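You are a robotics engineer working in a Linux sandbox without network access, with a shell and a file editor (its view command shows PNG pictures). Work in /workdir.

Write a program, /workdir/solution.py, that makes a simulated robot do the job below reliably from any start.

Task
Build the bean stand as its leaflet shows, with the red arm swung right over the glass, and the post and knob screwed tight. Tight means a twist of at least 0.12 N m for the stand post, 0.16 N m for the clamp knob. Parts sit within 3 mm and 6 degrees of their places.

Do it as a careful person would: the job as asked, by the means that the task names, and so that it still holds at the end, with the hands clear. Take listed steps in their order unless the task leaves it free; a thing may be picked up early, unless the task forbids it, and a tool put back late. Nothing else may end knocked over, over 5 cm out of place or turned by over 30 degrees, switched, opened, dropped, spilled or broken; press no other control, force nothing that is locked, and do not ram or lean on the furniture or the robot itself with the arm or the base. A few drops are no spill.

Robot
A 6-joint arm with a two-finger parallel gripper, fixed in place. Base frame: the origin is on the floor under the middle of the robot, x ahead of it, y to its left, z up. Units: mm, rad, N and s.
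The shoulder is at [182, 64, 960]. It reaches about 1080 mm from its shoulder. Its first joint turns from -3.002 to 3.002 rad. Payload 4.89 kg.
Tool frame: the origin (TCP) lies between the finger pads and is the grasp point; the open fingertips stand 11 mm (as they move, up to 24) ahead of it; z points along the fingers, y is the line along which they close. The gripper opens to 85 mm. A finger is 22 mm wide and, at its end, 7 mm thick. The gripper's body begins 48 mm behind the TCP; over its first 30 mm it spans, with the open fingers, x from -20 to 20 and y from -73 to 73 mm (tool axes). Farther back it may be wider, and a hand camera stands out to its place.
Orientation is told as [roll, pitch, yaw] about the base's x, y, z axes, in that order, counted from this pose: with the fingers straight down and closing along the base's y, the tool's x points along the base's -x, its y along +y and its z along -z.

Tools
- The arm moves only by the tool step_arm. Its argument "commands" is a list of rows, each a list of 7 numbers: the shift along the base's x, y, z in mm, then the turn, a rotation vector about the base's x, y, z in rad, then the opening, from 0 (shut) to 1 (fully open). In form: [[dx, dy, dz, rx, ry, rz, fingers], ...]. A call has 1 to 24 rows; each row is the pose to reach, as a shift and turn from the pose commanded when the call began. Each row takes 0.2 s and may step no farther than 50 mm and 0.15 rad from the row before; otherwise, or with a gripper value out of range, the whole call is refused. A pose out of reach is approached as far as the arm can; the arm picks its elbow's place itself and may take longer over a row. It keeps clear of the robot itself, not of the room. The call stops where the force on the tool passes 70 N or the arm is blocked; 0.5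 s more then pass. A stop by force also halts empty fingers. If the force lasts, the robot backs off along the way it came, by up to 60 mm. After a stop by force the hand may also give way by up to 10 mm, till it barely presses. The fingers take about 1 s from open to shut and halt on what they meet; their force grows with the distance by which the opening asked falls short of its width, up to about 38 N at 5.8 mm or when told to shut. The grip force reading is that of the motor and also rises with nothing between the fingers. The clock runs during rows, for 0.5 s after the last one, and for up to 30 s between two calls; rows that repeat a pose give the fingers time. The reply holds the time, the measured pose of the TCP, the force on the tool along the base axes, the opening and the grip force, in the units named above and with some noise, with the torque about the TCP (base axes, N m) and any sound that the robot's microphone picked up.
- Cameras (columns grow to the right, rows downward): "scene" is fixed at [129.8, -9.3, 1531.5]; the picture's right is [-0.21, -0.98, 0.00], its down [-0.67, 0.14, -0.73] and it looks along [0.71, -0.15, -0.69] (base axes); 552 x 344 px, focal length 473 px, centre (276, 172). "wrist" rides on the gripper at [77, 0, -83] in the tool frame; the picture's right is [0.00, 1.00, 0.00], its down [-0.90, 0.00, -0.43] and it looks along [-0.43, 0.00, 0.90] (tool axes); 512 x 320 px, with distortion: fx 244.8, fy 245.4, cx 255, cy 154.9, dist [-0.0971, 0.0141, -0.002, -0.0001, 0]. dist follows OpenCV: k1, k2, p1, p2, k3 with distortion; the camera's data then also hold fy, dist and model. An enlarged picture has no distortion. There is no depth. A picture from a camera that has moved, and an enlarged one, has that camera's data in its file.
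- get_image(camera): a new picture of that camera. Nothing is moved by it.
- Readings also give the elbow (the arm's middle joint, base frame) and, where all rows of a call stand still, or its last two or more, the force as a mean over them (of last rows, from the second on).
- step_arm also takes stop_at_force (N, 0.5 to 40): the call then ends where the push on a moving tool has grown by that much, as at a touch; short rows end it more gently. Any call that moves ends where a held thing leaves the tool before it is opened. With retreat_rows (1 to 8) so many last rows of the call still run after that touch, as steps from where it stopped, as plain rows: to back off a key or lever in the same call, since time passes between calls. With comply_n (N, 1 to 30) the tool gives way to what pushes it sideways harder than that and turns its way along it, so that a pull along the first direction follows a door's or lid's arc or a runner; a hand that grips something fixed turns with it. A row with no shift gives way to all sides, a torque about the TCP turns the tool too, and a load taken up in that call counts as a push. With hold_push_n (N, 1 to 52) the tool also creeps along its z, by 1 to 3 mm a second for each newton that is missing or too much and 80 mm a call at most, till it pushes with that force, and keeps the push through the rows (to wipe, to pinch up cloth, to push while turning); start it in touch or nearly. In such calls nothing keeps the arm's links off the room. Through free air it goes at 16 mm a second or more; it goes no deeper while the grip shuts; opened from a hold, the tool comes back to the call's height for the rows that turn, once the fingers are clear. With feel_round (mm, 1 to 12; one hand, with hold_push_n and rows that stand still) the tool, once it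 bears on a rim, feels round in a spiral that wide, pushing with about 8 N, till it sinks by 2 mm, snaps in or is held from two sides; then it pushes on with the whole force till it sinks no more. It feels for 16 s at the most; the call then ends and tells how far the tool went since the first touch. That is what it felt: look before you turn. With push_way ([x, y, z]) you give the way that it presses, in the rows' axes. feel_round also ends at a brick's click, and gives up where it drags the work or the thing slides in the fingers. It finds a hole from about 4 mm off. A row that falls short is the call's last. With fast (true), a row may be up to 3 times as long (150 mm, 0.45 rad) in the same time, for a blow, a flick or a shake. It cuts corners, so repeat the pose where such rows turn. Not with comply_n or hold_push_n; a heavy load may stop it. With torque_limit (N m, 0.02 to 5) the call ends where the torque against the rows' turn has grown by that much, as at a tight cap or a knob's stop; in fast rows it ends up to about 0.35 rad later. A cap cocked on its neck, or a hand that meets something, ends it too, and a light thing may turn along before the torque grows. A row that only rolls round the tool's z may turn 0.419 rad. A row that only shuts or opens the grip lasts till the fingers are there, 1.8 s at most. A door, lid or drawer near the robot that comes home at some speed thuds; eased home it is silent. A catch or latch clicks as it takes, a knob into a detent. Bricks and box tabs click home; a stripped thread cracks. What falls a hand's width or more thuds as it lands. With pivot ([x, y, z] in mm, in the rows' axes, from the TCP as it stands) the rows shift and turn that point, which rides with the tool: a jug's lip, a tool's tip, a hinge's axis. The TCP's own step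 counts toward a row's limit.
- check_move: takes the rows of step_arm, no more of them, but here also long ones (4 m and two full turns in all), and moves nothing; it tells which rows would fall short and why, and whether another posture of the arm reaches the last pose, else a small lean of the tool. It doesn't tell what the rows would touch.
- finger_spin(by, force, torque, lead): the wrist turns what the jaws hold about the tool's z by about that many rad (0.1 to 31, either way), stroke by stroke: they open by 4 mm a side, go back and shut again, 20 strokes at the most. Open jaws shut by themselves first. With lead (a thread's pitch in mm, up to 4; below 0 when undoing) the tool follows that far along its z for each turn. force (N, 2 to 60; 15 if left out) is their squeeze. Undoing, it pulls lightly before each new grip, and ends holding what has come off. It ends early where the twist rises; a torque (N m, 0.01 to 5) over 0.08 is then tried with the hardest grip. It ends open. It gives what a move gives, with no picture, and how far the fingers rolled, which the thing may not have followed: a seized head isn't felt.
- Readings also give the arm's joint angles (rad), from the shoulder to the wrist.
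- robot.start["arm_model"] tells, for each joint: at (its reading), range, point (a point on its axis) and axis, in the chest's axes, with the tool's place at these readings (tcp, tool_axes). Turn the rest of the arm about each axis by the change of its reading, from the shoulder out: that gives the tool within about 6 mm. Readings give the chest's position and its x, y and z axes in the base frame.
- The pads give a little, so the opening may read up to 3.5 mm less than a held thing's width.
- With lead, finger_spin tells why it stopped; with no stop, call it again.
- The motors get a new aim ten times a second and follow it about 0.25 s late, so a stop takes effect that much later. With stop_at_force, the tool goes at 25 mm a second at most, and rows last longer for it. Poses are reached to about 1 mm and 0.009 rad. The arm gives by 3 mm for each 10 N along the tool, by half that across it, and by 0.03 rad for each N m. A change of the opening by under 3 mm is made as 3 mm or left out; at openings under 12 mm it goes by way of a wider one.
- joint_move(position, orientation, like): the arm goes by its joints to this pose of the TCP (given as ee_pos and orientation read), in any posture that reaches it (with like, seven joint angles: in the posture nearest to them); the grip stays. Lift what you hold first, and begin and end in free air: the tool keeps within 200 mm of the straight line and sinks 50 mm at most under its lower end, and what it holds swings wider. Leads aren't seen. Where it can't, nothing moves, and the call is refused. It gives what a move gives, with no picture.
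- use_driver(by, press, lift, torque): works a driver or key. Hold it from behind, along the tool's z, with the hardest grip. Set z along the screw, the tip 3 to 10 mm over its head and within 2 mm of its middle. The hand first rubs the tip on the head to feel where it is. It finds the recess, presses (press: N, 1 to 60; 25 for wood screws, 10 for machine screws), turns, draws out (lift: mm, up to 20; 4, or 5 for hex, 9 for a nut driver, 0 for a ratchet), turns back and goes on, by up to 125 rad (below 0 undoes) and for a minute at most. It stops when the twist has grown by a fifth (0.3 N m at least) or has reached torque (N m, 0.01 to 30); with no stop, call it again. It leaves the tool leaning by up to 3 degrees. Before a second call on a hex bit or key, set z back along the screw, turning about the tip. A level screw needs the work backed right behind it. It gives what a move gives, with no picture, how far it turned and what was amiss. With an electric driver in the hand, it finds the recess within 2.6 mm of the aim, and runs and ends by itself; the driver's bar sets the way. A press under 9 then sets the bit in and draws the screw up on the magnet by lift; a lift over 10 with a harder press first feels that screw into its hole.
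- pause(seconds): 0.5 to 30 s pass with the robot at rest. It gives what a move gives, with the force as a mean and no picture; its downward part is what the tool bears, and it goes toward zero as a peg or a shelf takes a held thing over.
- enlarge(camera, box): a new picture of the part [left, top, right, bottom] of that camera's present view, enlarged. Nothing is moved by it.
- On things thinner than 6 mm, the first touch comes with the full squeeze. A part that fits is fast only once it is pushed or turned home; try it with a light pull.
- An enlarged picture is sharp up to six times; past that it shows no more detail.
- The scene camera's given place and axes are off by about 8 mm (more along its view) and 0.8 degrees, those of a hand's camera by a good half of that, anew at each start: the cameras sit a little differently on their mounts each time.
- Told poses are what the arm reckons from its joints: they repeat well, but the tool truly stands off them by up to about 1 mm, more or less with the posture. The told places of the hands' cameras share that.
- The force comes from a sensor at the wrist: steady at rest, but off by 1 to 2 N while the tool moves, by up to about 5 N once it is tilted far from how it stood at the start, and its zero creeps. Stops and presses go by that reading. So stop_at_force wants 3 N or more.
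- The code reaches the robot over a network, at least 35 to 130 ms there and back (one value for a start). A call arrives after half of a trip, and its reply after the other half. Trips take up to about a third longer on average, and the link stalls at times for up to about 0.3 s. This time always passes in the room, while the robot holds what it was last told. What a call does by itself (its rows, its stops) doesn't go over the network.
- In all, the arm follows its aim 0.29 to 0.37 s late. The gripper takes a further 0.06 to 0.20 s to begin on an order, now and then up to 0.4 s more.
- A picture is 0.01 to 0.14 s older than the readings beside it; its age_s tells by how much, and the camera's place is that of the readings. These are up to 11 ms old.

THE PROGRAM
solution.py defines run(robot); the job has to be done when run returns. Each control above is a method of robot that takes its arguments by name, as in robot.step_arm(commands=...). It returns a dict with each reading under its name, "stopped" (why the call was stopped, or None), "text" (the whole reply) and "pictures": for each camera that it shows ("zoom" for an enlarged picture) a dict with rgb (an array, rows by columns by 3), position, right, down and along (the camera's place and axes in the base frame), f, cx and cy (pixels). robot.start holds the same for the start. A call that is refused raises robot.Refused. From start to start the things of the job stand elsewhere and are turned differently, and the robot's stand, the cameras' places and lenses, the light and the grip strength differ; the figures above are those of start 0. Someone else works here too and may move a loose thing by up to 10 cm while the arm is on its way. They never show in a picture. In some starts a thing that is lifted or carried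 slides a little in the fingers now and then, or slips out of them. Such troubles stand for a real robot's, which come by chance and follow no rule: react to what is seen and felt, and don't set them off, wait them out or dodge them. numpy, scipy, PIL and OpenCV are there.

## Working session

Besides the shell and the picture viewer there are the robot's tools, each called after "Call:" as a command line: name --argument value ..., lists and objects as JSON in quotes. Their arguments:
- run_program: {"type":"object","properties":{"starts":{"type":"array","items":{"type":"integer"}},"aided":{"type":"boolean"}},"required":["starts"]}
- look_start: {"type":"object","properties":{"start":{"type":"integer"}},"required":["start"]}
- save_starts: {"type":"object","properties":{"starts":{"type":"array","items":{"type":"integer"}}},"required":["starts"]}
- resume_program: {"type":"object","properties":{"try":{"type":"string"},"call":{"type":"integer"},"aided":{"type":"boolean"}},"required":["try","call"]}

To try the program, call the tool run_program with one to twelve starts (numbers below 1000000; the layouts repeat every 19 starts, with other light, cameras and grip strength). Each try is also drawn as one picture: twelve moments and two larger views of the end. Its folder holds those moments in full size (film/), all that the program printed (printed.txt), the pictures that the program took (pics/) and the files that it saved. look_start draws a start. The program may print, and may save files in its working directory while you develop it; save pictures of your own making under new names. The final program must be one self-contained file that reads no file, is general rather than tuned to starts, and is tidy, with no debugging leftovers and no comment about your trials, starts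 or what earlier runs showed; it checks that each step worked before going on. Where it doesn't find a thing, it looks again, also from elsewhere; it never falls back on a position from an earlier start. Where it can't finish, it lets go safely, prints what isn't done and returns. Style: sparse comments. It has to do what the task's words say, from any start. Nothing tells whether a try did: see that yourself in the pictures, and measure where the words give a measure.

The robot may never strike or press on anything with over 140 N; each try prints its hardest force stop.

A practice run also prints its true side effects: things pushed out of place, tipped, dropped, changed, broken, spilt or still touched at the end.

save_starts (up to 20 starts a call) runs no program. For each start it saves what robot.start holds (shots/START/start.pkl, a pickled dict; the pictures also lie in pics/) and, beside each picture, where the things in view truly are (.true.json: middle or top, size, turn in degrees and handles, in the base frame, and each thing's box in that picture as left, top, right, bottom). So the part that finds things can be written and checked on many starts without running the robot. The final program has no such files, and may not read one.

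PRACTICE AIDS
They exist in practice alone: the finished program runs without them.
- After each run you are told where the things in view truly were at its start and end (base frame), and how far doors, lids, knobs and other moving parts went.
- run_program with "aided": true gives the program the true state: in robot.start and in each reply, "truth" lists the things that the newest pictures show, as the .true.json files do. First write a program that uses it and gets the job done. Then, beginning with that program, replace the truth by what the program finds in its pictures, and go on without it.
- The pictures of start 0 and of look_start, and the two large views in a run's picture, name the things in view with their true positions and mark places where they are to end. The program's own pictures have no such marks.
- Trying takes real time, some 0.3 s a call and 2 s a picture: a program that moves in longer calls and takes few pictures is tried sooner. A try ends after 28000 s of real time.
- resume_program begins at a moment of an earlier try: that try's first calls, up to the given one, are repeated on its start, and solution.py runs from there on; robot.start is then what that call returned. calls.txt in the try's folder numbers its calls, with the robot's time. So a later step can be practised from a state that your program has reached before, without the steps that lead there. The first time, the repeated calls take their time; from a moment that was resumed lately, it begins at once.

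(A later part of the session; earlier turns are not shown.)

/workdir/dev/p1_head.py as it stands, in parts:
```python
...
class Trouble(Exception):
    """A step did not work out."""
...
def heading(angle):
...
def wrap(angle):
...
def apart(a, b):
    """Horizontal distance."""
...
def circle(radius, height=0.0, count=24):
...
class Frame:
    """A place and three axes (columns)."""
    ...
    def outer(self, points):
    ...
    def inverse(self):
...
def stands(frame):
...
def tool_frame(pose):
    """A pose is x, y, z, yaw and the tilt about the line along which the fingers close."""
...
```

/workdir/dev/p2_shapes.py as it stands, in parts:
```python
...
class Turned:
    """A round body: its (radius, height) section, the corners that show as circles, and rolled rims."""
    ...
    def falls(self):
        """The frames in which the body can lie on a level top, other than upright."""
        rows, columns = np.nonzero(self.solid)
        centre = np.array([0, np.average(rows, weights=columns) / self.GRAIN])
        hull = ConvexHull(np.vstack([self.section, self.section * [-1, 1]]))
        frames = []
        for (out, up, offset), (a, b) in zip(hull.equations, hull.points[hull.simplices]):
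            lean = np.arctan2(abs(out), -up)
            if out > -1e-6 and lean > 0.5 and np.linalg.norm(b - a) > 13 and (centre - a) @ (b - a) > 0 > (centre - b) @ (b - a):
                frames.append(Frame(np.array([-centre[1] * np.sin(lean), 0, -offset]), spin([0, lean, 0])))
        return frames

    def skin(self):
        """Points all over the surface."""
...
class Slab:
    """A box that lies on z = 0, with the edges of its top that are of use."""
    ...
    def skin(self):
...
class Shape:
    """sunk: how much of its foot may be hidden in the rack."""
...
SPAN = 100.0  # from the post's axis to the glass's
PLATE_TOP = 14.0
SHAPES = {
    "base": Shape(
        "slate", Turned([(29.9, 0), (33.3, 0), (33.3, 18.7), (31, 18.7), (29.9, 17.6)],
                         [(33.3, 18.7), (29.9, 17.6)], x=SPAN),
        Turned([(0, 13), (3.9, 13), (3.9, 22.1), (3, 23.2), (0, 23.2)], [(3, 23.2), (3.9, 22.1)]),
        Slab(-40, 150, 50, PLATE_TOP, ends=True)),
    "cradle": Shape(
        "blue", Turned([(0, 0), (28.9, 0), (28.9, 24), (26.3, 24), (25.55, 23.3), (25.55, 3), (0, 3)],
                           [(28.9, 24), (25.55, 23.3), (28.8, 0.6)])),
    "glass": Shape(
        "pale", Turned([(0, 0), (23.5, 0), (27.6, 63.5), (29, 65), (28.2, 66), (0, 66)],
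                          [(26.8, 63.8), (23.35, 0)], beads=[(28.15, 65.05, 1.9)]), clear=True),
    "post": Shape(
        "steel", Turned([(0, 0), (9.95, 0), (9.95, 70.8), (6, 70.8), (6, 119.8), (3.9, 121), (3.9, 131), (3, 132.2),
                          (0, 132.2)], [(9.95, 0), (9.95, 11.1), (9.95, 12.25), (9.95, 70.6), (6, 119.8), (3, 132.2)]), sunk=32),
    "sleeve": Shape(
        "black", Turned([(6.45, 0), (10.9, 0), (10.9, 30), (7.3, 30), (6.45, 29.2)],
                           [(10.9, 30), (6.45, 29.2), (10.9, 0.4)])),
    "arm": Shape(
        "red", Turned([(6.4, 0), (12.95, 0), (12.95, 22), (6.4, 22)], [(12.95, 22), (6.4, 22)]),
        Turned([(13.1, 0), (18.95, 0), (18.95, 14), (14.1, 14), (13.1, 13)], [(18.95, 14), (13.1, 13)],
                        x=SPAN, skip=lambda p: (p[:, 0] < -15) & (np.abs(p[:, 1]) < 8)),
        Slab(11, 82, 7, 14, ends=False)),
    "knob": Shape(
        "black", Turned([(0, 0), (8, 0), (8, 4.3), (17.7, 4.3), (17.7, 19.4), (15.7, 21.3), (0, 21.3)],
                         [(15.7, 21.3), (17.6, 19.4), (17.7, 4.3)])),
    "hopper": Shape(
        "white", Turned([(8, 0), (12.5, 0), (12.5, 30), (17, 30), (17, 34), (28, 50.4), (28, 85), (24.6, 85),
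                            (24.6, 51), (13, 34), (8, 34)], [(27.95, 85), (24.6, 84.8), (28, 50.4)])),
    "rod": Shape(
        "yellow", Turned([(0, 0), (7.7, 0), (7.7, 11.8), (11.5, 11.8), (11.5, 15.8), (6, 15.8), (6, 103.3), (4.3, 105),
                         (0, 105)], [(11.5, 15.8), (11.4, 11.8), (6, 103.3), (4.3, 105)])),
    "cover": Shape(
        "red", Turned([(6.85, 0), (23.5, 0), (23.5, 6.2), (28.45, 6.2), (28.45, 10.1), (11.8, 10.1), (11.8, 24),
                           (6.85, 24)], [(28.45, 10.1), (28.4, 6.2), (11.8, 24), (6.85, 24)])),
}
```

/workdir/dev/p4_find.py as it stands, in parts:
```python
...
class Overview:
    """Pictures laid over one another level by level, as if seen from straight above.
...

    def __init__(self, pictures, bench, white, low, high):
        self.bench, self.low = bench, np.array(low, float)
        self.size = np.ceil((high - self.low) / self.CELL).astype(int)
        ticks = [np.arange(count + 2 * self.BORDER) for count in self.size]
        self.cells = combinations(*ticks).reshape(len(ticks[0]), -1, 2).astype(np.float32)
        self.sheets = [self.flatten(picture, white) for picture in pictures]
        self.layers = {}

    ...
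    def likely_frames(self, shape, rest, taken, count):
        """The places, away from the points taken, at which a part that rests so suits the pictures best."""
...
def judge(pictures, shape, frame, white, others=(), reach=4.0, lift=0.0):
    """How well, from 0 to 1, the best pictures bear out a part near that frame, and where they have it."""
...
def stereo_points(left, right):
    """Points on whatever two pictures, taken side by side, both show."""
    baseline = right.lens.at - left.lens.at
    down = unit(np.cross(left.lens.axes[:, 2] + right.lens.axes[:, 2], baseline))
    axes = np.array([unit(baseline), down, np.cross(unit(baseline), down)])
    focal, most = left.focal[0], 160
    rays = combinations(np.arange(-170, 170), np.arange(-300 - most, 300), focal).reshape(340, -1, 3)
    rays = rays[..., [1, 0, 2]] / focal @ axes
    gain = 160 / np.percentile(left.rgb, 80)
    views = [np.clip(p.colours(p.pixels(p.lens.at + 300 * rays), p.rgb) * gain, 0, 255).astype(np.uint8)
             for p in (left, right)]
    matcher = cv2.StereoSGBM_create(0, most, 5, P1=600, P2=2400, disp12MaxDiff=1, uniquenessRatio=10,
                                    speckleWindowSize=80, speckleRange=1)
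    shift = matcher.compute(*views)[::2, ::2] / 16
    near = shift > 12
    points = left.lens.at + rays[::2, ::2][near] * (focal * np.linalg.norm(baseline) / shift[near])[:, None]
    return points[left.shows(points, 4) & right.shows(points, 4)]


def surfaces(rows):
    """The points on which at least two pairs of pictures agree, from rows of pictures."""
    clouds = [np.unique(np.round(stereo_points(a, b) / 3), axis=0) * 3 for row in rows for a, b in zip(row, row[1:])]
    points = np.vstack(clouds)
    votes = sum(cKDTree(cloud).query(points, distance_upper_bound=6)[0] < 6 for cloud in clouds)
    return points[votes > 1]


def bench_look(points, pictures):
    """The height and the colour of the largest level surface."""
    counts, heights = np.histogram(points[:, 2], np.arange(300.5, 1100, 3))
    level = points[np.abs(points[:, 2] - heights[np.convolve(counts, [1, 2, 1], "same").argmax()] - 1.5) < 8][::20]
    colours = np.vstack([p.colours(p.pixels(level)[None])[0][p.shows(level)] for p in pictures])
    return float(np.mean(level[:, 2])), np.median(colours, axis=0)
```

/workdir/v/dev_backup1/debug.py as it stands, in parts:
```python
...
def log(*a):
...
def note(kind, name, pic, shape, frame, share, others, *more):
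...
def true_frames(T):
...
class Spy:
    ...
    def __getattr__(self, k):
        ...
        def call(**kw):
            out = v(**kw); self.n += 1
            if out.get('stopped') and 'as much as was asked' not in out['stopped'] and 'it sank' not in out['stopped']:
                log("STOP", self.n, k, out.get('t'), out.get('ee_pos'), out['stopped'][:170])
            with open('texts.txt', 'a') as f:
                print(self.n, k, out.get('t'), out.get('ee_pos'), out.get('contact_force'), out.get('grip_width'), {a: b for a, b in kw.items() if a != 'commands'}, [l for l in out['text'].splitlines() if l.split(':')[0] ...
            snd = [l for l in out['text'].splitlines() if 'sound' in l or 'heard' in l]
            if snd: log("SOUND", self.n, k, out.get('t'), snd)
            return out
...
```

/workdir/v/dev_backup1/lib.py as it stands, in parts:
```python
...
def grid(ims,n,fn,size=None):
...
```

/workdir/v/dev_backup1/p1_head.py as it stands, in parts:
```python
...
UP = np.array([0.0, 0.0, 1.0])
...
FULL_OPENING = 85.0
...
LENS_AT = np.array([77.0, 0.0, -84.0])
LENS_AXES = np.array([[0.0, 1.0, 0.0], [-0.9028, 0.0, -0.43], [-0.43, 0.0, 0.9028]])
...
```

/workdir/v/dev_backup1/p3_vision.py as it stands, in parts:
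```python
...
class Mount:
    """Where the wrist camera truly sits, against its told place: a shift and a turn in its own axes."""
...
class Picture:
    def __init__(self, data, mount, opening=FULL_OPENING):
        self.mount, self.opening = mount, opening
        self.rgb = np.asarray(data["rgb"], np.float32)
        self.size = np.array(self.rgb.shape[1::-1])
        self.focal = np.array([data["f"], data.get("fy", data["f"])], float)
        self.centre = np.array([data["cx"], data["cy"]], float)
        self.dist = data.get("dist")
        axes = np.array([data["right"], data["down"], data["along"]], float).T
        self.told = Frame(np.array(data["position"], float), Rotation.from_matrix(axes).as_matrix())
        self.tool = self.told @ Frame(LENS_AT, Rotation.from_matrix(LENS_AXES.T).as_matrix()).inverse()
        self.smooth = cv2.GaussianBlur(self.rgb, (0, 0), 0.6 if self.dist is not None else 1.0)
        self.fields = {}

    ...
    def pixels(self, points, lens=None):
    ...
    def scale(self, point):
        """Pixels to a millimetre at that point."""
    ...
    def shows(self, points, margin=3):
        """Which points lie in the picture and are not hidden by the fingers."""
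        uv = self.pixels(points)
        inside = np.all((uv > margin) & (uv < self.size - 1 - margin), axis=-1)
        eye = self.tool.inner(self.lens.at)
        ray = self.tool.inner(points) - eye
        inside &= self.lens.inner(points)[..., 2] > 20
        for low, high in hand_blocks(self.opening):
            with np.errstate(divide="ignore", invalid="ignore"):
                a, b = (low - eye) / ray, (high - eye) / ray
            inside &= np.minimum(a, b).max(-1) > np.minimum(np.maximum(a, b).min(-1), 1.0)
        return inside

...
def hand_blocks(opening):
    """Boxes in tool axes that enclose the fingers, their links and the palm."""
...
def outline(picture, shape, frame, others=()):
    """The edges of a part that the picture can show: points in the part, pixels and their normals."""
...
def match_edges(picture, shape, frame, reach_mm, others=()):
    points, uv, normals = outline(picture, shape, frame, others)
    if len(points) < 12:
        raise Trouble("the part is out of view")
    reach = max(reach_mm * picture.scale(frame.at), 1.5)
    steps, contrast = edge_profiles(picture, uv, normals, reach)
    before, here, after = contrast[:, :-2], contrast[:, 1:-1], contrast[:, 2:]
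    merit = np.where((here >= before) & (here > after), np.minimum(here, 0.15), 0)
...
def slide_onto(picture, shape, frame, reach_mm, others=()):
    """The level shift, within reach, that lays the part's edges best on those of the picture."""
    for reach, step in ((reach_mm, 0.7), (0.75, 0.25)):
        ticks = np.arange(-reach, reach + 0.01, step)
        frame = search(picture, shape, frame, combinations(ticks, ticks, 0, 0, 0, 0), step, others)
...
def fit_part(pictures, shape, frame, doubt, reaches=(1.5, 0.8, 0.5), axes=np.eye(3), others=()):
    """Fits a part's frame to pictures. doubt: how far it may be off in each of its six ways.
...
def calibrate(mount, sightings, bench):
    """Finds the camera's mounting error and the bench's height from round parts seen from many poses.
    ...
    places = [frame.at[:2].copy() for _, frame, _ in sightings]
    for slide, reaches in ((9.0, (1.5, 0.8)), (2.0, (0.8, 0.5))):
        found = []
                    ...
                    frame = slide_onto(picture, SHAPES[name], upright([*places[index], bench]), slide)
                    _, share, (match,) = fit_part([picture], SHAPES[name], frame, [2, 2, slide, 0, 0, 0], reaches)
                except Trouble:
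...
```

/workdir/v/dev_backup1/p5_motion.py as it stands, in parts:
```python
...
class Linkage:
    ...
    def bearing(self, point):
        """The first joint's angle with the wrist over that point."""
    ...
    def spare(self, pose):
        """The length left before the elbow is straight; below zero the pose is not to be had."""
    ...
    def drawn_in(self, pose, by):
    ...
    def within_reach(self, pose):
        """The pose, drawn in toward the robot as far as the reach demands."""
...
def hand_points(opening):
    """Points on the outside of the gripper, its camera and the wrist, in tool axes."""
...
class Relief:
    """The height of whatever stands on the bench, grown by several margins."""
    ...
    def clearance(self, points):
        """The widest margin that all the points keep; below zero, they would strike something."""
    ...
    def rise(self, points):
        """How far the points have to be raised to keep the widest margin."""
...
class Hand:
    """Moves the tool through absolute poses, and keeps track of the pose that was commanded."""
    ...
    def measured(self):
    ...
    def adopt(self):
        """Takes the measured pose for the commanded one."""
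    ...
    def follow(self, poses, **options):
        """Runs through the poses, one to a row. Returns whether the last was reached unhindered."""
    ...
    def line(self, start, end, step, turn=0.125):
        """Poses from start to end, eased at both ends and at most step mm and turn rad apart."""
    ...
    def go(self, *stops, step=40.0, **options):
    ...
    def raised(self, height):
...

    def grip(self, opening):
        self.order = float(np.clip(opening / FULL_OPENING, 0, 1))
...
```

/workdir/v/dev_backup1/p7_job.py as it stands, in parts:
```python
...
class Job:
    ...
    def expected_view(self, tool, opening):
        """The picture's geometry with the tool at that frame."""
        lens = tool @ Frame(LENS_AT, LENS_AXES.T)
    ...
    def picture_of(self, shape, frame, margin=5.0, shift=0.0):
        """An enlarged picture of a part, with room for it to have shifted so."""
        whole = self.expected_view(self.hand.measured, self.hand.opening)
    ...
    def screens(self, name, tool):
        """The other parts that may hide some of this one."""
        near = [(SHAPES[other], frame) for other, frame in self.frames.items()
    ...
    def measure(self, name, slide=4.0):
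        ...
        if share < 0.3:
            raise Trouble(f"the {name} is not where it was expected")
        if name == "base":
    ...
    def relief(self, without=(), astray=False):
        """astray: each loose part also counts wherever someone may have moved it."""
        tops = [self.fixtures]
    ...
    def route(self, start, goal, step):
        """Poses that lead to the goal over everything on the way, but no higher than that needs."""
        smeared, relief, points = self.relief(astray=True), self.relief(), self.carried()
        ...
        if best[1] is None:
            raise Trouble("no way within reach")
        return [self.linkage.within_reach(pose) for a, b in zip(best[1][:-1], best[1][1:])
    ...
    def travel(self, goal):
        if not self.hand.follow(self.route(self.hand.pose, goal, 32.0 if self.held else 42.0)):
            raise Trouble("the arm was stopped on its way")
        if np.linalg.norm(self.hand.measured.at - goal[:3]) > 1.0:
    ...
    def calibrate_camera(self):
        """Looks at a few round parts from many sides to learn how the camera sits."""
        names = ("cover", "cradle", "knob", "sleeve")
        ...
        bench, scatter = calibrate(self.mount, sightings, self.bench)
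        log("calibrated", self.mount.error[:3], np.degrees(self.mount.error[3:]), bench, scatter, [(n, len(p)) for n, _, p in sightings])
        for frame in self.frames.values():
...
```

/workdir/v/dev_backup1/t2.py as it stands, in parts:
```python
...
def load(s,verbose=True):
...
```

```bash
cd /workdir; python3 - <<'E'
p='dev/p2_shapes.py'; s=open(p).read()
s=s.replace('''            if out > -1e-6 and lean > 0.5 and np.linalg.norm(b - a) > 13 and (centre - a) @ (b - a) > 0 > (centre - b) @ (b - a):
''','''            side = np.linalg.norm(b - a)
            if out > -1e-6 and lean > 0.5 and side > 13 and -5 < (centre - a) @ (b - a) / side < side + 5:
''')
i=s.index('SHAPES = {')
s=s[:i]+'''SHAPES = {
    "base": Shape(
        "slate",
        Turned([(29.9, 0), (33.3, 0), (33.3, 18.7), (31, 18.7), (29.9, 17.6)], [(33.3, 18.7), (29.9, 17.6)], x=SPAN),
        Turned([(0, 13), (3.9, 13), (3.9, 22.1), (3, 23.2), (0, 23.2)], [(3, 23.2), (3.9, 22.1)]),
        Slab(-40, 150, 50, PLATE_TOP, ends=True)),
    "cradle": Shape(
        "blue",
        Turned([(0, 0), (28.9, 0), (28.9, 24), (26.3, 24), (25.55, 23.3), (25.55, 3), (0, 3)],
               [(28.9, 24), (25.55, 23.3), (28.8, 0.6)])),
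    "glass": Shape(
        "pale",
        Turned([(0, 0), (23.5, 0), (27.6, 63.5), (29, 65), (28.2, 66), (0, 66)], [(26.8, 63.8), (23.35, 0)],
               beads=[(28.15, 65.05, 1.9)]),
        clear=True),
    "post": Shape(
        "steel",
        Turned([(0, 0), (9.95, 0), (9.95, 70.8), (6, 70.8), (6, 119.8), (3.9, 121), (3.9, 131), (3, 132.2), (0, 132.2)],
               [(9.95, 0), (9.95, 11.1), (9.95, 12.25), (9.95, 70.6), (6, 119.8), (3, 132.2)]),
        sunk=32),
    "sleeve": Shape(
        "black",
        Turned([(6.45, 0), (10.9, 0), (10.9, 30), (7.3, 30), (6.45, 29.2)], [(10.9, 30), (6.45, 29.2), (10.9, 0.4)])),
    "arm": Shape(
        "red",
        Turned([(6.4, 0), (12.95, 0), (12.95, 22), (6.4, 22)], [(12.95, 22), (6.4, 22)]),
        Turned([(13.1, 0), (18.95, 0), (18.95, 14), (14.1, 14), (13.1, 13)], [(18.95, 14), (13.1, 13)],
               x=SPAN, skip=lambda p: (p[:, 0] < -15) & (np.abs(p[:, 1]) < 8)),
        Slab(11, 82, 7, 14, ends=False)),
    "knob": Shape(
        "black",
        Turned([(0, 0), (8, 0), (8, 4.3), (17.7, 4.3), (17.7, 19.4), (15.7, 21.3), (0, 21.3)],
               [(15.7, 21.3), (17.6, 19.4), (17.7, 4.3), (8, 0)])),
    "hopper": Shape(
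        "white",
        Turned([(8, 0), (12.5, 0), (12.5, 30), (17, 30), (17, 34), (28, 50.4), (28, 85), (24.6, 85), (24.6, 51),
                (13, 34), (8, 34)], [(27.95, 85), (24.6, 84.8), (28, 50.4), (17, 30), (12.5, 0)])),
    "rod": Shape(
        "yellow",
        Turned([(0, 0), (7.7, 0), (7.7, 11.8), (11.5, 11.8), (11.5, 15.8), (6, 15.8), (6, 103.3), (4.3, 105), (0, 105)],
               [(11.5, 15.8), (11.4, 11.8), (6, 103.3), (4.3, 105)])),
    "cover": Shape(
        "red",
        Turned([(6.85, 0), (23.5, 0), (23.5, 6.2), (28.45, 6.2), (28.45, 10.1), (11.8, 10.1), (11.8, 24), (6.85, 24)],
               [(28.45, 10.1), (28.4, 6.2), (11.8, 24), (6.85, 24), (23.5, 0), (6.85, 0)])),
}
'''
open(p,'w').write(s)

p='dev/p3_vision.py'; s=open(p).read()
s=s.replace('''    def __init__(self, data, mount, opening=FULL_OPENING):
        self.mount, self.opening = mount, opening
''','''    def __init__(self, data, mount, blocks):
        """blocks: boxes in tool axes that hide what lies behind them."""
        self.mount, self.blocks = mount, blocks
''').replace("in hand_blocks(self.opening):","in self.blocks:")
s=s.replace('''    for reach, step in ((reach_mm, 0.7), (0.75, 0.25)):
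''','''    coarse = max(reach_mm / 12, 0.7)
    for reach, step in ((reach_mm, coarse), (1.07 * coarse, coarse / 2.8)):
''').replace("((9.0, (1.5, 0.8)), (2.0, (0.8, 0.5)))","((20.0, (1.5, 0.8)), (2.0, (0.8, 0.5)))").replace("[2, 2, slide, 0, 0, 0]","[2, 2, min(slide, 9), 0, 0, 0]")
open(p,'w').write(s)

p='dev/p4_find.py'; s=open(p).read()
i=s.index('def surfaces('); j=s.index('def bench_look')
s=s[:i]+'''def surfaces(rows, known):
    """The points on which two or more pairs of pictures agree, but for those on the known points."""
    clouds = []
    for left, right in (pair for row in rows for pair in zip(row, row[1:])):
        points = stereo_points(left, right)
        for picture in (left, right):
            points = points[cKDTree(picture.pixels(known)).query(picture.pixels(points), distance_upper_bound=5)[0] > 5]
        clouds.append(np.unique(np.round(points / 3), axis=0) * 3)
    points = np.vstack(clouds)
    votes = sum(cKDTree(cloud).query(points, distance_upper_bound=6)[0] < 6 for cloud in clouds)
    return points[votes > 1]


'''+s[j:]
open(p,'w').write(s)

p='dev/p5_motion.py'; s=open(p).read()
s=s.replace('''    def grip(self''','''    def climb(self, height):
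        """Goes straight up to that height, as far as the reach lets it."""
        top = self.raised(max(height - self.pose[2], 0))
        self.follow([self.linkage.within_reach(pose) for pose in self.line(self.pose, top, 25.0)])

    def grip(self''')
open(p,'w').write(s)
E
cat > dev/p6_scene.py <<'E'

# ---------------------------------------------------------------- what stands where

PLAINEST_FIRST = ("base", "hopper", "cradle", "cover", "arm", "knob", "sleeve", "rod", "glass", "post")
IN_RACK = {"hopper": 3.0, "rod": 24.0, "post": 3.0}  # the height of their feet there


class Scene:
    """What is known of the bench and the parts, and the ways to look at them and to get past them."""

    def __init__(self, robot):
        self.robot, self.hand, self.mount = robot, Hand(robot), Mount()
        self.linkage = self.hand.linkage
        self.survey_height = self.linkage.pivot[2] + 120
        self.bench = self.white = None
        self.frames = {}
        self.fixtures = np.empty((0, 3))
        self.held, self.hold = None, None
        self.done = []

    def skins(self, without=()):
        return np.vstack([np.empty((0, 3))] + [frame.outer(SHAPES[name].skin) for name, frame in self.frames.items()
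                                               if name not in (self.held, *without)])

    # ---- moving

    def relief(self, without=(), astray=False):
        """astray: each loose part also counts wherever someone may have moved it."""
        tops = [self.fixtures, self.skins(without)]
        for name, frame in self.frames.items():
            if astray and name not in ("base", "post", "rod", self.held, *self.done):
                top = frame.outer(SHAPES[name].skin)[:, 2].max()
                tops += [circle(r, top, 2 * r) + frame.at * [1, 1, 0] for r in (40, 70, 100)]
        return Relief(np.vstack(tops), self.bench)

    def carried(self):
        """Points on the hand and on what it holds, in tool axes."""
        points = hand_points(self.hand.opening)
        return np.vstack([points, self.hold.outer(SHAPES[self.held].skin[::9])]) if self.held else points

    def route(self, start, goal, step):
        """Poses that lead to the goal over everything on the way, but no higher than that needs."""
        smeared, relief, points = self.relief(astray=True), self.relief(), self.carried()
        best = (np.inf, None)
        for tuck in (0, 50, 110, 180):
            level = self.bench
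            for _ in range(6):
                ends = [np.array([*pose[:2], max(pose[2], level), *pose[3:]]) for pose in (start, goal)]
                corners = [start, ends[0], *(self.linkage.drawn_in(end, tuck) for end in ends if tuck), ends[1], goal]
                legs = [[self.linkage.within_reach(pose) for pose in self.hand.line(a, b, 12.0, 0.07)]
                        for a, b in zip(corners[:-1], corners[1:])]
                across = [pose for leg in [legs[0][-1:], *legs[1:-1]] for pose in leg]
                rises = np.array([smeared.rise(tool_frame(pose).outer(points)) for pose in across])
                if rises.max() < 1:
                    break
                level = max(pose[2] + rise for pose, rise in zip(across, rises) if rise >= 1)
            else:
                continue
            bent = [pose for leg, end in ((legs[0], start), (legs[-1], goal)) for pose in leg if apart(pose, end) > 2]
            cost = max(level - min(start[2], goal[2]), 0) + 0.6 * tuck
            if cost < best[0] and all(relief.clearance(tool_frame(pose).outer(points)) > 0 for pose in bent):
                best = (cost, corners)
            if best[0] < 0.6 * tuck + 90:
                break
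        if best[1] is None:
            raise Trouble("no way within reach")
        return [self.linkage.within_reach(pose) for a, b in zip(best[1][:-1], best[1][1:])
                if not np.allclose(a, b, atol=0.01) for pose in self.hand.line(a, b, step)] + [goal] * 2

    def travel(self, goal):
        if not self.hand.follow(self.route(self.hand.pose, goal, 32.0 if self.held else 42.0)):
            raise Trouble("the arm was stopped on its way")
        if np.linalg.norm(self.hand.measured.at - goal[:3]) > 1.0:
            self.hand.adopt()
            self.hand.go(goal)

    # ---- looking

    def view(self):
        blocks = hand_blocks(self.hand.opening)
        if self.held:
            points = self.hold.outer(SHAPES[self.held].skin)
            blocks.append((points.min(0) - 3, points.max(0) + 3))
        return Picture(self.robot.get_image(camera="wrist")["pictures"]["wrist"], self.mount, blocks)

    def expected_view(self, tool):
        """The picture's geometry with the tool at that frame."""
        lens = tool @ Frame(LENS_AT, LENS_AXES.T)
        data = dict(self.robot.start["pictures"]["wrist"], position=lens.at, right=lens.axes[:, 0],
                    down=lens.axes[:, 1], along=lens.axes[:, 2])
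        return Picture(data, self.mount, hand_blocks(self.hand.opening))

    def close_up(self, shape, frame, margin=5.0, shift=0.0):
        """An enlarged picture of a part, with room for it to have shifted so."""
        whole = self.expected_view(self.hand.measured)
        points = frame.outer(outline(whole, shape, frame)[0])
        if len(points) < 12:
            raise Trouble("the part is out of view")
        uv = np.clip(whole.pixels(np.vstack([points, points + shift])), 0, whole.size)
        half = (uv.max(0) - uv.min(0)) / 2 + margin * whole.scale(points.mean(0)) + 2
        half = whole.size / 2 * np.clip((2 * half / whole.size).max(), 1 / 6, 0.98)
        middle = np.clip((uv.max(0) + uv.min(0)) / 2, half + 1, whole.size - half - 1)
        box = [int(v) for v in (*(middle - half), *(middle + half))]
        return Picture(self.robot.enlarge(camera="wrist", box=box)["pictures"]["zoom"], self.mount, whole.blocks)

    def screens(self, name, frame, tool=None):
        """The other parts that may hide some of this one."""
        near = [(SHAPES[other], where) for other, where in self.frames.items()
                if other not in (name, self.held) and not SHAPES[other].clear and apart(where.at, frame.at) < 200]
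        if self.held and tool:
            near.append((SHAPES[self.held], tool @ self.hold))
        return near

    def note_frame(self, name, frame):
        if name == "base":
            for other in self.done:
                self.frames[other] = frame @ self.frames["base"].inverse() @ self.frames[other]
        self.frames[name] = frame

    def measure(self, name, slide=4.0):
        """Fits a part that is about where it is thought to be in an enlarged picture, and notes its frame."""
        shape, frame = SHAPES[name], self.frames[name]
        picture = self.close_up(shape, frame, slide + 3)
        others = self.screens(name, frame, picture.tool)
        frame = slide_onto(picture, shape, frame, slide, others)
        lean = 0.03 if name in self.done and name in ("arm", "hopper", "rod", "cover") else 0.0
        turn = 0.0 if shape.round and stands(frame) else 0.03
        frame, share, _ = fit_part([picture], shape, frame, [2, 2, 1.5 if name in self.done else 0.3, lean, lean, turn],
                                   others=others)
        note("measure", name, picture, shape, frame, share, others, np.degrees(frame.axes[:2, 2]), frame.at - self.frames[name].at)
        if share < 0.3:
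            raise Trouble(f"the {name} is not where it was expected")
        self.note_frame(name, frame)
        return frame

    # ---- surveying

    def view_from(self, radius, azimuth):
        at = self.linkage.pivot + radius * heading(azimuth)
        pose = self.linkage.within_reach(np.array([*at[:2], self.survey_height, azimuth, 0.0]))
        if not self.hand.go(pose, step=32.0 if self.held else 45.0):
            raise Trouble("the arm was stopped while looking round")
        return self.view()

    def fan(self, spread):
        """Two rows of pictures, from arcs so near the robot that nothing can be in the way."""
        self.hand.climb(self.survey_height)
        return [[self.view_from(radius, azimuth)
                 for azimuth in way * np.linspace(-spread, spread, int(spread * (radius - 77) / 42) + 2)]
                for radius, way in ((440, 1), (600, -1))]

    def views_toward(self, places):
        """Rows of pictures from just short of these places."""
        rows, visited = [], []
        for place in sorted(places, key=self.linkage.bearing):
            if all(apart(place, other) > 130 for other in visited):
                visited.append(place)
                out = place - self.linkage.pivot
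                radius = max(np.hypot(*out[:2]) - 160, 440)
                rows.append([self.view_from(radius, np.arctan2(out[1], out[0]) + side / radius) for side in (-75, 0, 75)])
        return rows

    def overview(self, pictures):
        return Overview(pictures, self.bench, self.white, self.linkage.pivot[:2] + [300, -600],
                        self.linkage.pivot[:2] + [1080, 650])

    def rated(self, name, frames, pictures):
        """The frames, fitted to the pictures and each with its score, best first."""
        found = [judge(pictures, SHAPES[name], frame, self.white, self.screens(name, frame), lift=4.0 * (name in IN_RACK))
                 for frame in frames]
        return sorted(found, key=lambda option: -option[0])

    def proposals(self, name, overview, rests):
        taken = cKDTree(self.skins([name, *self.done * (name == "base")]))
        frames = [frame for rest in rests for frame in overview.likely_frames(SHAPES[name], rest, taken, 5)]
        if name == "base" and self.done:
            frames = [frame for frame in frames if abs(wrap(frame.yaw - self.frames[name].yaw)) < 1.5]
        return frames

    def find(self, names, pictures):
        """Notes where these parts stand. Returns those that were not found."""
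        overview, missing = None, []
        for name in sorted(names, key=PLAINEST_FIRST.index):
            options = self.rated(name, [self.frames[name]] if name in self.frames else [], pictures)
            if not options or options[0][0] < 0.55:
                overview = overview or self.overview(pictures)
                rests = [Frame(UP * height) for height in [IN_RACK.get(name, 0.0)] + [0.0] * (name == "rod")]
                options += self.rated(name, self.proposals(name, overview, rests), pictures)
            score, frame = max(options, key=lambda option: option[0], default=(0.0, None))
            log("  find", name, np.sort([o[0] for o in options])[::-1][:4], frame and off_truth(name, frame))
            if score > 0.28:
                self.note_frame(name, frame)
            else:
                missing.append(name)
        return missing

    def note_fixtures(self, rows):
        points = surfaces(rows, self.skins())
        self.fixtures = points[(points[:, 2] > self.bench + 16) & (points[:, 2] < self.survey_height - 50)]

    def calibrate_camera(self):
        """Looks at a few round parts from many sides to learn how the camera sits."""
        names = [name for name in ("cover", "cradle", "knob", "sleeve") if name in self.frames]
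        if not names:
            raise Trouble("no part is in sight")
        relief, points, choices = self.relief(), hand_points(FULL_OPENING), []
        for name in names:
            target, poses = self.frames[name].at, []
            for yaw, tilt, distance in [(0, 0, 330), (0, -0.35, 260), (-1.5, 0, 230), (-1.5, 0.45, 330), (0, 0.45, 230),
                                        (0, 0, 170), (1.5, 0, 330), (1.5, 0.45, 230), (2.8, 0, 230), (2.8, 0.45, 330)]:
                for more in (0, 60):
                    pose = np.array([0, 0, 0, self.linkage.bearing(target) + yaw, tilt])
                    pose[:3] = target - tool_frame(pose).outer(LENS_AT + (distance + more) * LENS_AXES[2])
                    eye = tool_frame(pose).outer(LENS_AT)
                    if (self.linkage.spare(pose) > 5 and relief.clearance(tool_frame(pose).outer(points)) >= 22
                            and relief.clearance(np.linspace(target, eye, 30)[8:]) > 0):
                        poses.append(pose)
                        break
            choices.append((len(poses) - apart(target, self.linkage.pivot) / 150 - 0.3 * names.index(name), name, poses))
        _, target, poses = max(choices)
        pictures = {name: [] for name in names}
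        for pose in poses:
            self.travel(pose)
            whole = self.expected_view(self.hand.measured)
            seen = [name for name in names if whole.shows(self.frames[name].outer(circle(40, 15))).all()]
            for name in sorted(seen, key=lambda name: (name != target, len(pictures[name])))[:2]:
                pictures[name].append(self.close_up(SHAPES[name], self.frames[name], 22))
        sightings = [(name, self.frames[name], pictures[name]) for name in names if len(pictures[name]) > 1]
        self.bench, scatter = calibrate(self.mount, sightings, self.bench)
        log("calibrated", self.mount.error[:3], np.degrees(self.mount.error[3:]), self.bench, scatter, [(n, len(p)) for n, _, p in sightings])
        if scatter > 0.3:
            raise Trouble("the camera could not be calibrated")

    def first_look(self):
        """Finds the bench and calibrates the camera. Returns the pictures taken."""
        self.frames, self.mount.error = {}, np.zeros(6)
        rows = self.fan(0.45)
        pictures = [picture for row in rows for picture in row]
        self.bench, self.white = bench_look(surfaces(rows, self.skins()), pictures)
        log("bench", self.bench, self.white)
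        self.find([name for name, shape in SHAPES.items() if shape.round], pictures)
        self.note_fixtures(rows)
        self.calibrate_camera()
        self.frames = {}
        self.travel(self.linkage.within_reach(np.array([*self.hand.pose[:2], self.survey_height, 0.0, 0.0])))
        return rows
E
cat > dev/survey_main.py <<'E'
def run(robot):
    try:
        run1(Spy(robot))
    except Exception as e:
        log(traceback.format_exc()); print('FAILED', repr(e))
def run1(robot):
    job = Scene(robot)
    rows = job.first_look()
    job.find(SHAPES, sum(rows, []))
    rows += job.views_toward([f.at for f in job.frames.values() if apart(f.at, job.linkage.pivot) > 760])
    log("missing", job.find(SHAPES, sum(rows, [])))
    job.note_fixtures(rows)
    pickle.dump(dict(rows=[[p.data for p in r] for r in rows], T=_TRUTH, pivot=job.linkage.pivot, error=job.mount.error, bench=job.bench, white=job.white,
                     frames={n: (f.at, f.axes) for n, f in job.frames.items()}, fixtures=job.fixtures), open('survey2.pkl', 'wb'))
    log("t", job.hand.reading['t'])
E
python3 - <<'E'
p='/workdir/dev/debug.py'; s=open(p).read()
s=s.replace("STD = ",'''_TRUTH = {}
def off_truth(name, frame):
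    T = true_frames(_TRUTH.values())
    if name not in T: return frame.at
    return np.r_[frame.at - T[name].at, np.degrees(wrap(frame.yaw - T[name].yaw)) * (name in ('base', 'arm'))]
_init = Picture.__init__
def _keep(self, data, *a):
    _init(self, data, *a); self.data = data
Picture.__init__ = _keep
STD = ''')
s=s.replace("out = v(**kw); self.n += 1\n","""out = v(**kw); self.n += 1
            for t in out.get('truth') or []:
                old = _TRUTH.get(t['name'])
                if old and np.linalg.norm(np.subtract(old['centre'], t['centre'])) > 20 and k == 'get_image': log("TRUTH MOVED", t['name'], old['centre'], t['centre'], self.n)
                _TRUTH[t['name']] = t
""")
open(p,'w').write(s)
E
mv dev/p7_job.py dev/old_job.py; sh dev/mk.sh survey_main
```

```text
(no output)
```

Call:
run_program --starts '[35,22]' --aided true

```text
start 35: the program ran to its end; ended at 129 s after 60 calls; force stops 0; side effects: none; picture: runs/025_start35/film.png
truly, at the start (base frame, mm): stand base middle [836.0, 93.0, 741.0], turned -30.0 degrees; glass cradle middle [1069.0, -98.0, 742.0], turned 62.0 degrees; measuring glass middle [916.0, -82.0, 763.0], turned 118.0 degrees; spacer sleeve middle [739.0, 265.0, 745.0], turned -166.0 degrees; swing arm middle [790.0, -107.0, 741.0], turned -42.0 degrees; bean hopper middle [626.0, -60.0, 772.0], turned 81.0 degrees; stopper rod middle [649.0, 140.0, 806.0], turned -45.0 degrees; hopper cover middle [533.0, 43.0, 742.0], turned 68.0 degrees; stand post middle [608.0, 99.0, 800.0], turned -45.0 degrees; clamp knob middle [725.0, -141.0, 741.0], turned -29.0 degrees; blue bulb adapter middle [458.0, 172.0, 777.0], turned -45.0 degrees; green bulb adapter middle [514.0, 228.0, 777.0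], turned -45.0 degrees; red bulb middle [397.0, 233.0, 772.0], turned -45.0 degrees; blue bulb middle [453.0, 289.0, 772.0], turned -45.0 degrees; dome night light middle [336.0, 293.0, 773.0], turned -45.0 degrees; yellow bulb adapter middle [392.0, 350.0, 777.0], turned -45.0 degrees
truly, at the end (base frame, mm): stand base middle [836.0, 93.0, 741.0], turned -30.0 degrees; glass cradle middle [1069.0, -98.0, 742.0], turned 62.0 degrees; measuring glass middle [916.0, -82.0, 763.0], turned 118.0 degrees; spacer sleeve middle [739.0, 265.0, 745.0], turned -166.0 degrees; swing arm middle [790.0, -107.0, 741.0], turned -42.0 degrees; bean hopper middle [626.0, -60.0, 772.0], turned 81.0 degrees; stopper rod middle [649.0, 140.0, 806.0], turned -45.0 degrees; hopper cover middle [533.0, 43.0, 742.0], turned 68.0 degrees; stand post middle [608.0, 99.0, 800.0], turned -45.0 degrees; clamp knob middle [725.0, -141.0, 741.0], turned -29.0 degrees; bean stand leaflet middle [985.0, 215.0, 863.0], turned -45.0 degrees; lens box middle [1022.0, -209.0, 739.0], turned 43.0 degrees; fuse box middle [955.0, -276.0, 739.0], turned 39.0 degrees
truly, parts that move: brown mailer left inner wall turns from 90 (shut) to 0 (open) degrees: 0 at the start, 0 to 0 on the way, 0 at the end; brown mailer left wall top turns from 90 (shut) to 0 (open) degrees: 0 at the start, 0 to 0 on the way, 0 at the end; brown mailer left outer wall turns from 90 (shut) to 0 (open) degrees: -0 at the start, -0 to -0 on the way, -0 at the end; brown mailer left back ear turns from 90 (shut) to 0 (open) degrees: 0 at the start, 0 to 0 on the way, 0 at the end

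start 22: the program ran to its end; ended at 131 s after 64 calls; force stops 0; side effects: none; picture: runs/025_start22/film.png
truly, at the start (base frame, mm): stand base middle [770.0, 41.0, 741.0], turned -36.0 degrees; glass cradle middle [894.0, -58.0, 742.0], turned 134.0 degrees; measuring glass middle [904.0, -204.0, 763.0], turned -97.0 degrees; spacer sleeve middle [559.0, -82.0, 745.0], turned -108.0 degrees; swing arm middle [692.0, -104.0, 741.0], turned 57.0 degrees; bean hopper middle [642.0, -24.0, 772.0], turned 124.0 degrees; stopper rod middle [578.0, 69.0, 806.0], turned -45.0 degrees; hopper cover middle [769.0, -267.0, 742.0], turned 42.0 degrees; stand post middle [537.0, 28.0, 800.0], turned -45.0 degrees; clamp knob middle [619.0, -199.0, 741.0], turned -161.0 degrees; blue bulb adapter middle [387.0, 101.0, 777.0], turned -45.0 degrees; green bulb adapter middle [443.0, 158.0, 777.0], turned -45.0 degrees; red bulb middle [326.0, 162.0, 772.0], turned -45.0 degrees; blue bulb middle [383.0, 218.0, 772.0], turned -45.0 degrees; dome night light middle [265.0, 223.0, 773.0], turned -45.0 degrees; yellow bulb adapter middle [322.0, 279.0, 777.0], turned -45.0 degrees
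truly, at the end (base frame, mm): stand base middle [770.0, 41.0, 741.0], turned -36.0 degrees; glass cradle middle [894.0, -58.0, 742.0], turned 134.0 degrees; measuring glass middle [904.0, -204.0, 763.0], turned -97.0 degrees; spacer sleeve middle [559.0, -82.0, 745.0], turned -108.0 degrees; swing arm middle [692.0, -104.0, 741.0], turned 57.0 degrees; bean hopper middle [642.0, -24.0, 772.0], turned 124.0 degrees; stopper rod middle [578.0, 69.0, 806.0], turned -45.0 degrees; hopper cover middle [769.0, -267.0, 742.0], turned 42.0 degrees; stand post middle [537.0, 28.0, 800.0], turned -45.0 degrees; clamp knob middle [619.0, -199.0, 741.0], turned -161.0 degrees; bean stand leaflet middle [926.0, 134.0, 863.0], turned -45.0 degrees; green bulb adapter middle [443.0, 158.0, 777.0], turned -45.0 degrees
truly, parts that move: brown mailer left inner wall turns from 90 (shut) to 0 (open) degrees: 0 at the start, 0 to 0 on the way, 0 at the end; brown mailer left wall top turns from 90 (shut) to 0 (open) degrees: 0 at the start, 0 to 0 on the way, 0 at the end; brown mailer left front ear turns from 90 (shut) to 0 (open) degrees: -0 at the start, -0 to -0 on the way, -0 at the end; brown mailer left outer wall turns from 90 (shut) to 0 (open) degrees: -0 at the start, -0 to -0 on the way, -0 at the end
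```

```bash
cd /workdir; cat runs/025_start35/log.txt; grep -v find runs/025_start22/log.txt; tail -12 runs/025_start22/log.txt
cat >> dev/lib.py <<'E'
def surveys2():
    out={}
    for f in sorted(glob.glob('/workdir/runs/*/survey2.pkl')): out[int(f.split('start')[1].split('/')[0])]=f
    return dict(sorted(out.items()))
def load2(f):
    D=pickle.load(open(f,'rb')); m=Mount(); m.error=D['error']
    D['rows']=[[Picture(p,m,hand_blocks(85)) for p in r] for r in D['rows']]; D['true']=true_frames(D['T']); D['frames']={n:Frame(*v) for n,v in D['frames'].items()}
    return D
def relief_image(D,fix=None):
    fix=D['fixtures'] if fix is None else fix
    H=np.zeros((400,500),np.float32); c=np.clip(((fix[:,:2]-[400,-450])/2).astype(int),0,[399,499]); np.maximum.at(H,tuple(c.T),fix[:,2]-D['bench'])
    H=cv2.dilate(H,np.ones((2,2)))
    im=cv2.applyColorMap(np.clip(H*2,0,255).astype('u1'),cv2.COLORMAP_TURBO)[...,::-1].copy(); im[H==0]=0
    for n,f in D['frames'].items():
        c=np.clip(((f.outer(SHAPES[n].skin)[:,:2]-[400,-450])/2).astype(int),0,[399,499]); im[tuple(c.T)]=im[tuple(c.T)]//2+110
    return im[::-1,::-1]
E
cat > dev/t15.py <<'E'
exec(open('/workdir/dev/lib.py').read())
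S=surveys2(); ims=[relief_image(load2(S[s])) for s in ([int(a) for a in sys.argv[1:]] or S)]
grid(ims,min(len(ims),3),'v/a.png')
E
python3 dev/t15.py
```

```text
bench 729.36 [163.82 159.6  146.66]
  find hopper [0.76] [ 6.9  -2.9  -3.24 -0.  ]
  find cradle [0.67] [ 9.1  -1.3  -0.64 -0.  ]
  find cover [0.67] [ 7.1  -1.9  -0.64 -0.  ]
  find knob [0.58] [ 7.1  -1.1  -0.64  0.  ]
  find sleeve [0.82] [ 7.9   0.9  -0.64  0.  ]
  find rod [0.49 0.25] [ 7.1  -0.9  -3.04  0.  ]
  find glass [0.49] [ 8.9  -0.9  -0.64 -0.  ]
  find post [0.42 0.24] [ 6.9  -1.1  -3.24  0.  ]
calibrated [ 5.07 -5.02 -2.83] [ 0.26 -0.43 -0.06] 731.12 0.13 [('cover', 9), ('knob', 2)]
  find base [0.65 0.39 0.38] [-1.47 -0.6   1.12  0.  ]
  find hopper [0.78] [-0.7  -0.9   1.72 -0.  ]
  find cradle [0.68] [-0.9  -0.9   1.12 -0.  ]
  find cover [0.68] [-0.1  -0.3   1.12 -0.  ]
  find arm [0.61] [-1.41 -0.49  1.12  0.18]
  find knob [0.7] [-1.7  -0.3   1.12  0.  ]
  find sleeve [0.81] [-0.9  -0.3   1.12  0.  ]
  find rod [0.53 0.24] [-0.9  -0.9   1.12  0.  ]
  find glass [0.52] [-1.9   0.7   1.12 -0.  ]
  find post [0.49 0.23] [-0.7  -0.3   1.72  0.  ]
  find base [0.69] [-1.73 -1.05  1.12  0.54]
  find hopper [0.79] [-0.7  -0.9   1.72 -0.  ]
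  find cradle [0.74] [-0.9  -0.9   1.12 -0.  ]
  find cover [0.69] [-0.1  -0.3   1.12 -0.  ]
  find arm [0.58] [-1.41 -0.49  1.12  0.18]
  find knob [0.59] [-0.9  -0.3   1.12  0.  ]
  find sleeve [0.84] [-0.9   0.5   1.12  0.  ]
  find rod [0.56 0.55 0.27] [-0.9  -0.9   1.12  0.  ]
  find glass [0.59] [-1.1  -0.1   1.12 -0.  ]
  find post [0.49 0.49] [-0.7  -0.3   1.72  0.  ]
missing []
t 128.6
bench 720.06 [148.77 157.59 160.46]
calibrated [ 5.06 -1.21 -9.45] [-0.14  0.2   0.01] 731.01 0.16 [('cover', 2), ('knob', 10), ('sleeve', 3)]
missing []
t 130.8
  find base [0.7] [ 0.71 -0.36  1.01 -0.63]
  find hopper [0.83] [ 0.1  -1.1   0.01 -0.  ]
  find cradle [0.75] [ 0.1  -1.1   1.01 -0.  ]
  find cover [0.56] [-0.1  -0.9   1.01 -0.  ]
  find arm [0.63] [ 0.36 -0.4   1.01 -0.18]
  find knob [0.74] [-0.9  -0.9   1.01  0.  ]
  find sleeve [0.78] [-0.1  -0.7   1.01  0.  ]
  find rod [0.47 0.46 0.28] [ 0.9  -0.9   1.01  0.  ]
  find glass [0.45 0.45 0.18] [-1.1  -1.1   1.01  0.  ]
  find post [0.46 0.46 0.25 0.17] [ 1.1  -1.1   0.01  0.  ]
missing []
t 130.8
```

View /workdir/v/a.png

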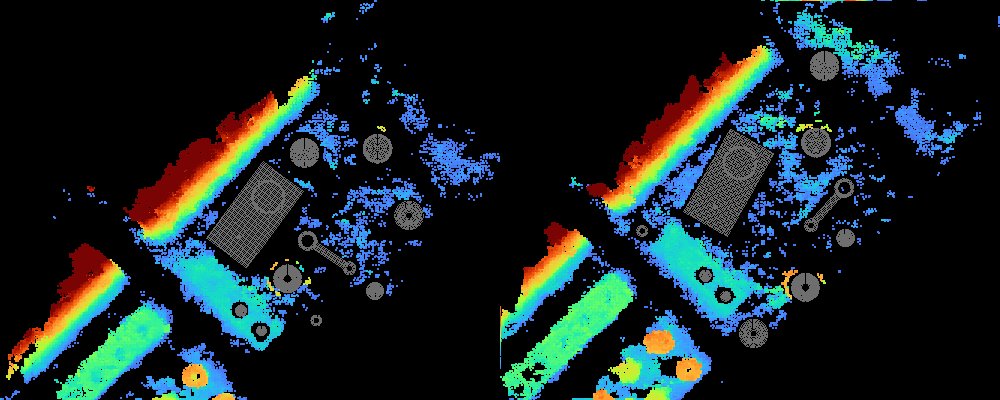

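```bash
cd /workdir; python3 - <<'E'
p='dev/p4_find.py'; s=open(p).read()
s=s.replace('''    near = shift > 12
''','''    texture = cv2.blur(np.abs(cv2.Sobel(views[0], cv2.CV_32F, 1, 0, scale=0.125)).max(2), (3, 3))[::2, ::2]
    near = (shift > 12) & (texture > TEX)
''')
open(p,'w').write(s)
E
cat > dev/t16.py <<'E'
exec(open('/workdir/dev/lib.py').read())
S=surveys2(); ims=[]
for s in S:
    D=load2(S[s]); known=np.vstack([f.outer(SHAPES[n].skin) for n,f in D['frames'].items()])
    for TEX in (2,3.5,6):
        t=time.time(); P=surfaces(D['rows'],known); print(time.time()-t,len(P),bench_look(P,sum(D['rows'],[])))
        ims.append(relief_image(D,P[P[:,2]>D['bench']+14]))
grid(ims,3,'v/a.png')
E
python3 dev/t16.py
```

```text
4.965787887573242 76539 (732.0598563447726, array([154.93, 161.02, 145.83], dtype=float32))
4.046764135360718 54075 (731.8471563981043, array([159.25, 163.93, 137.96], dtype=float32))
3.7912542819976807 34843 (730.1713147410359, array([164.26, 166.41, 130.9 ], dtype=float32))
4.652890682220459 89460 (735.1159627773801, array([176.53, 169.97, 141.08], dtype=float32))
4.660204172134399 58417 (735.223880597015, array([181.83, 172.97, 136.15], dtype=float32))
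4.682579278945923 37975 (734.656050955414, array([186.6 , 176.57, 132.51], dtype=float32))
```

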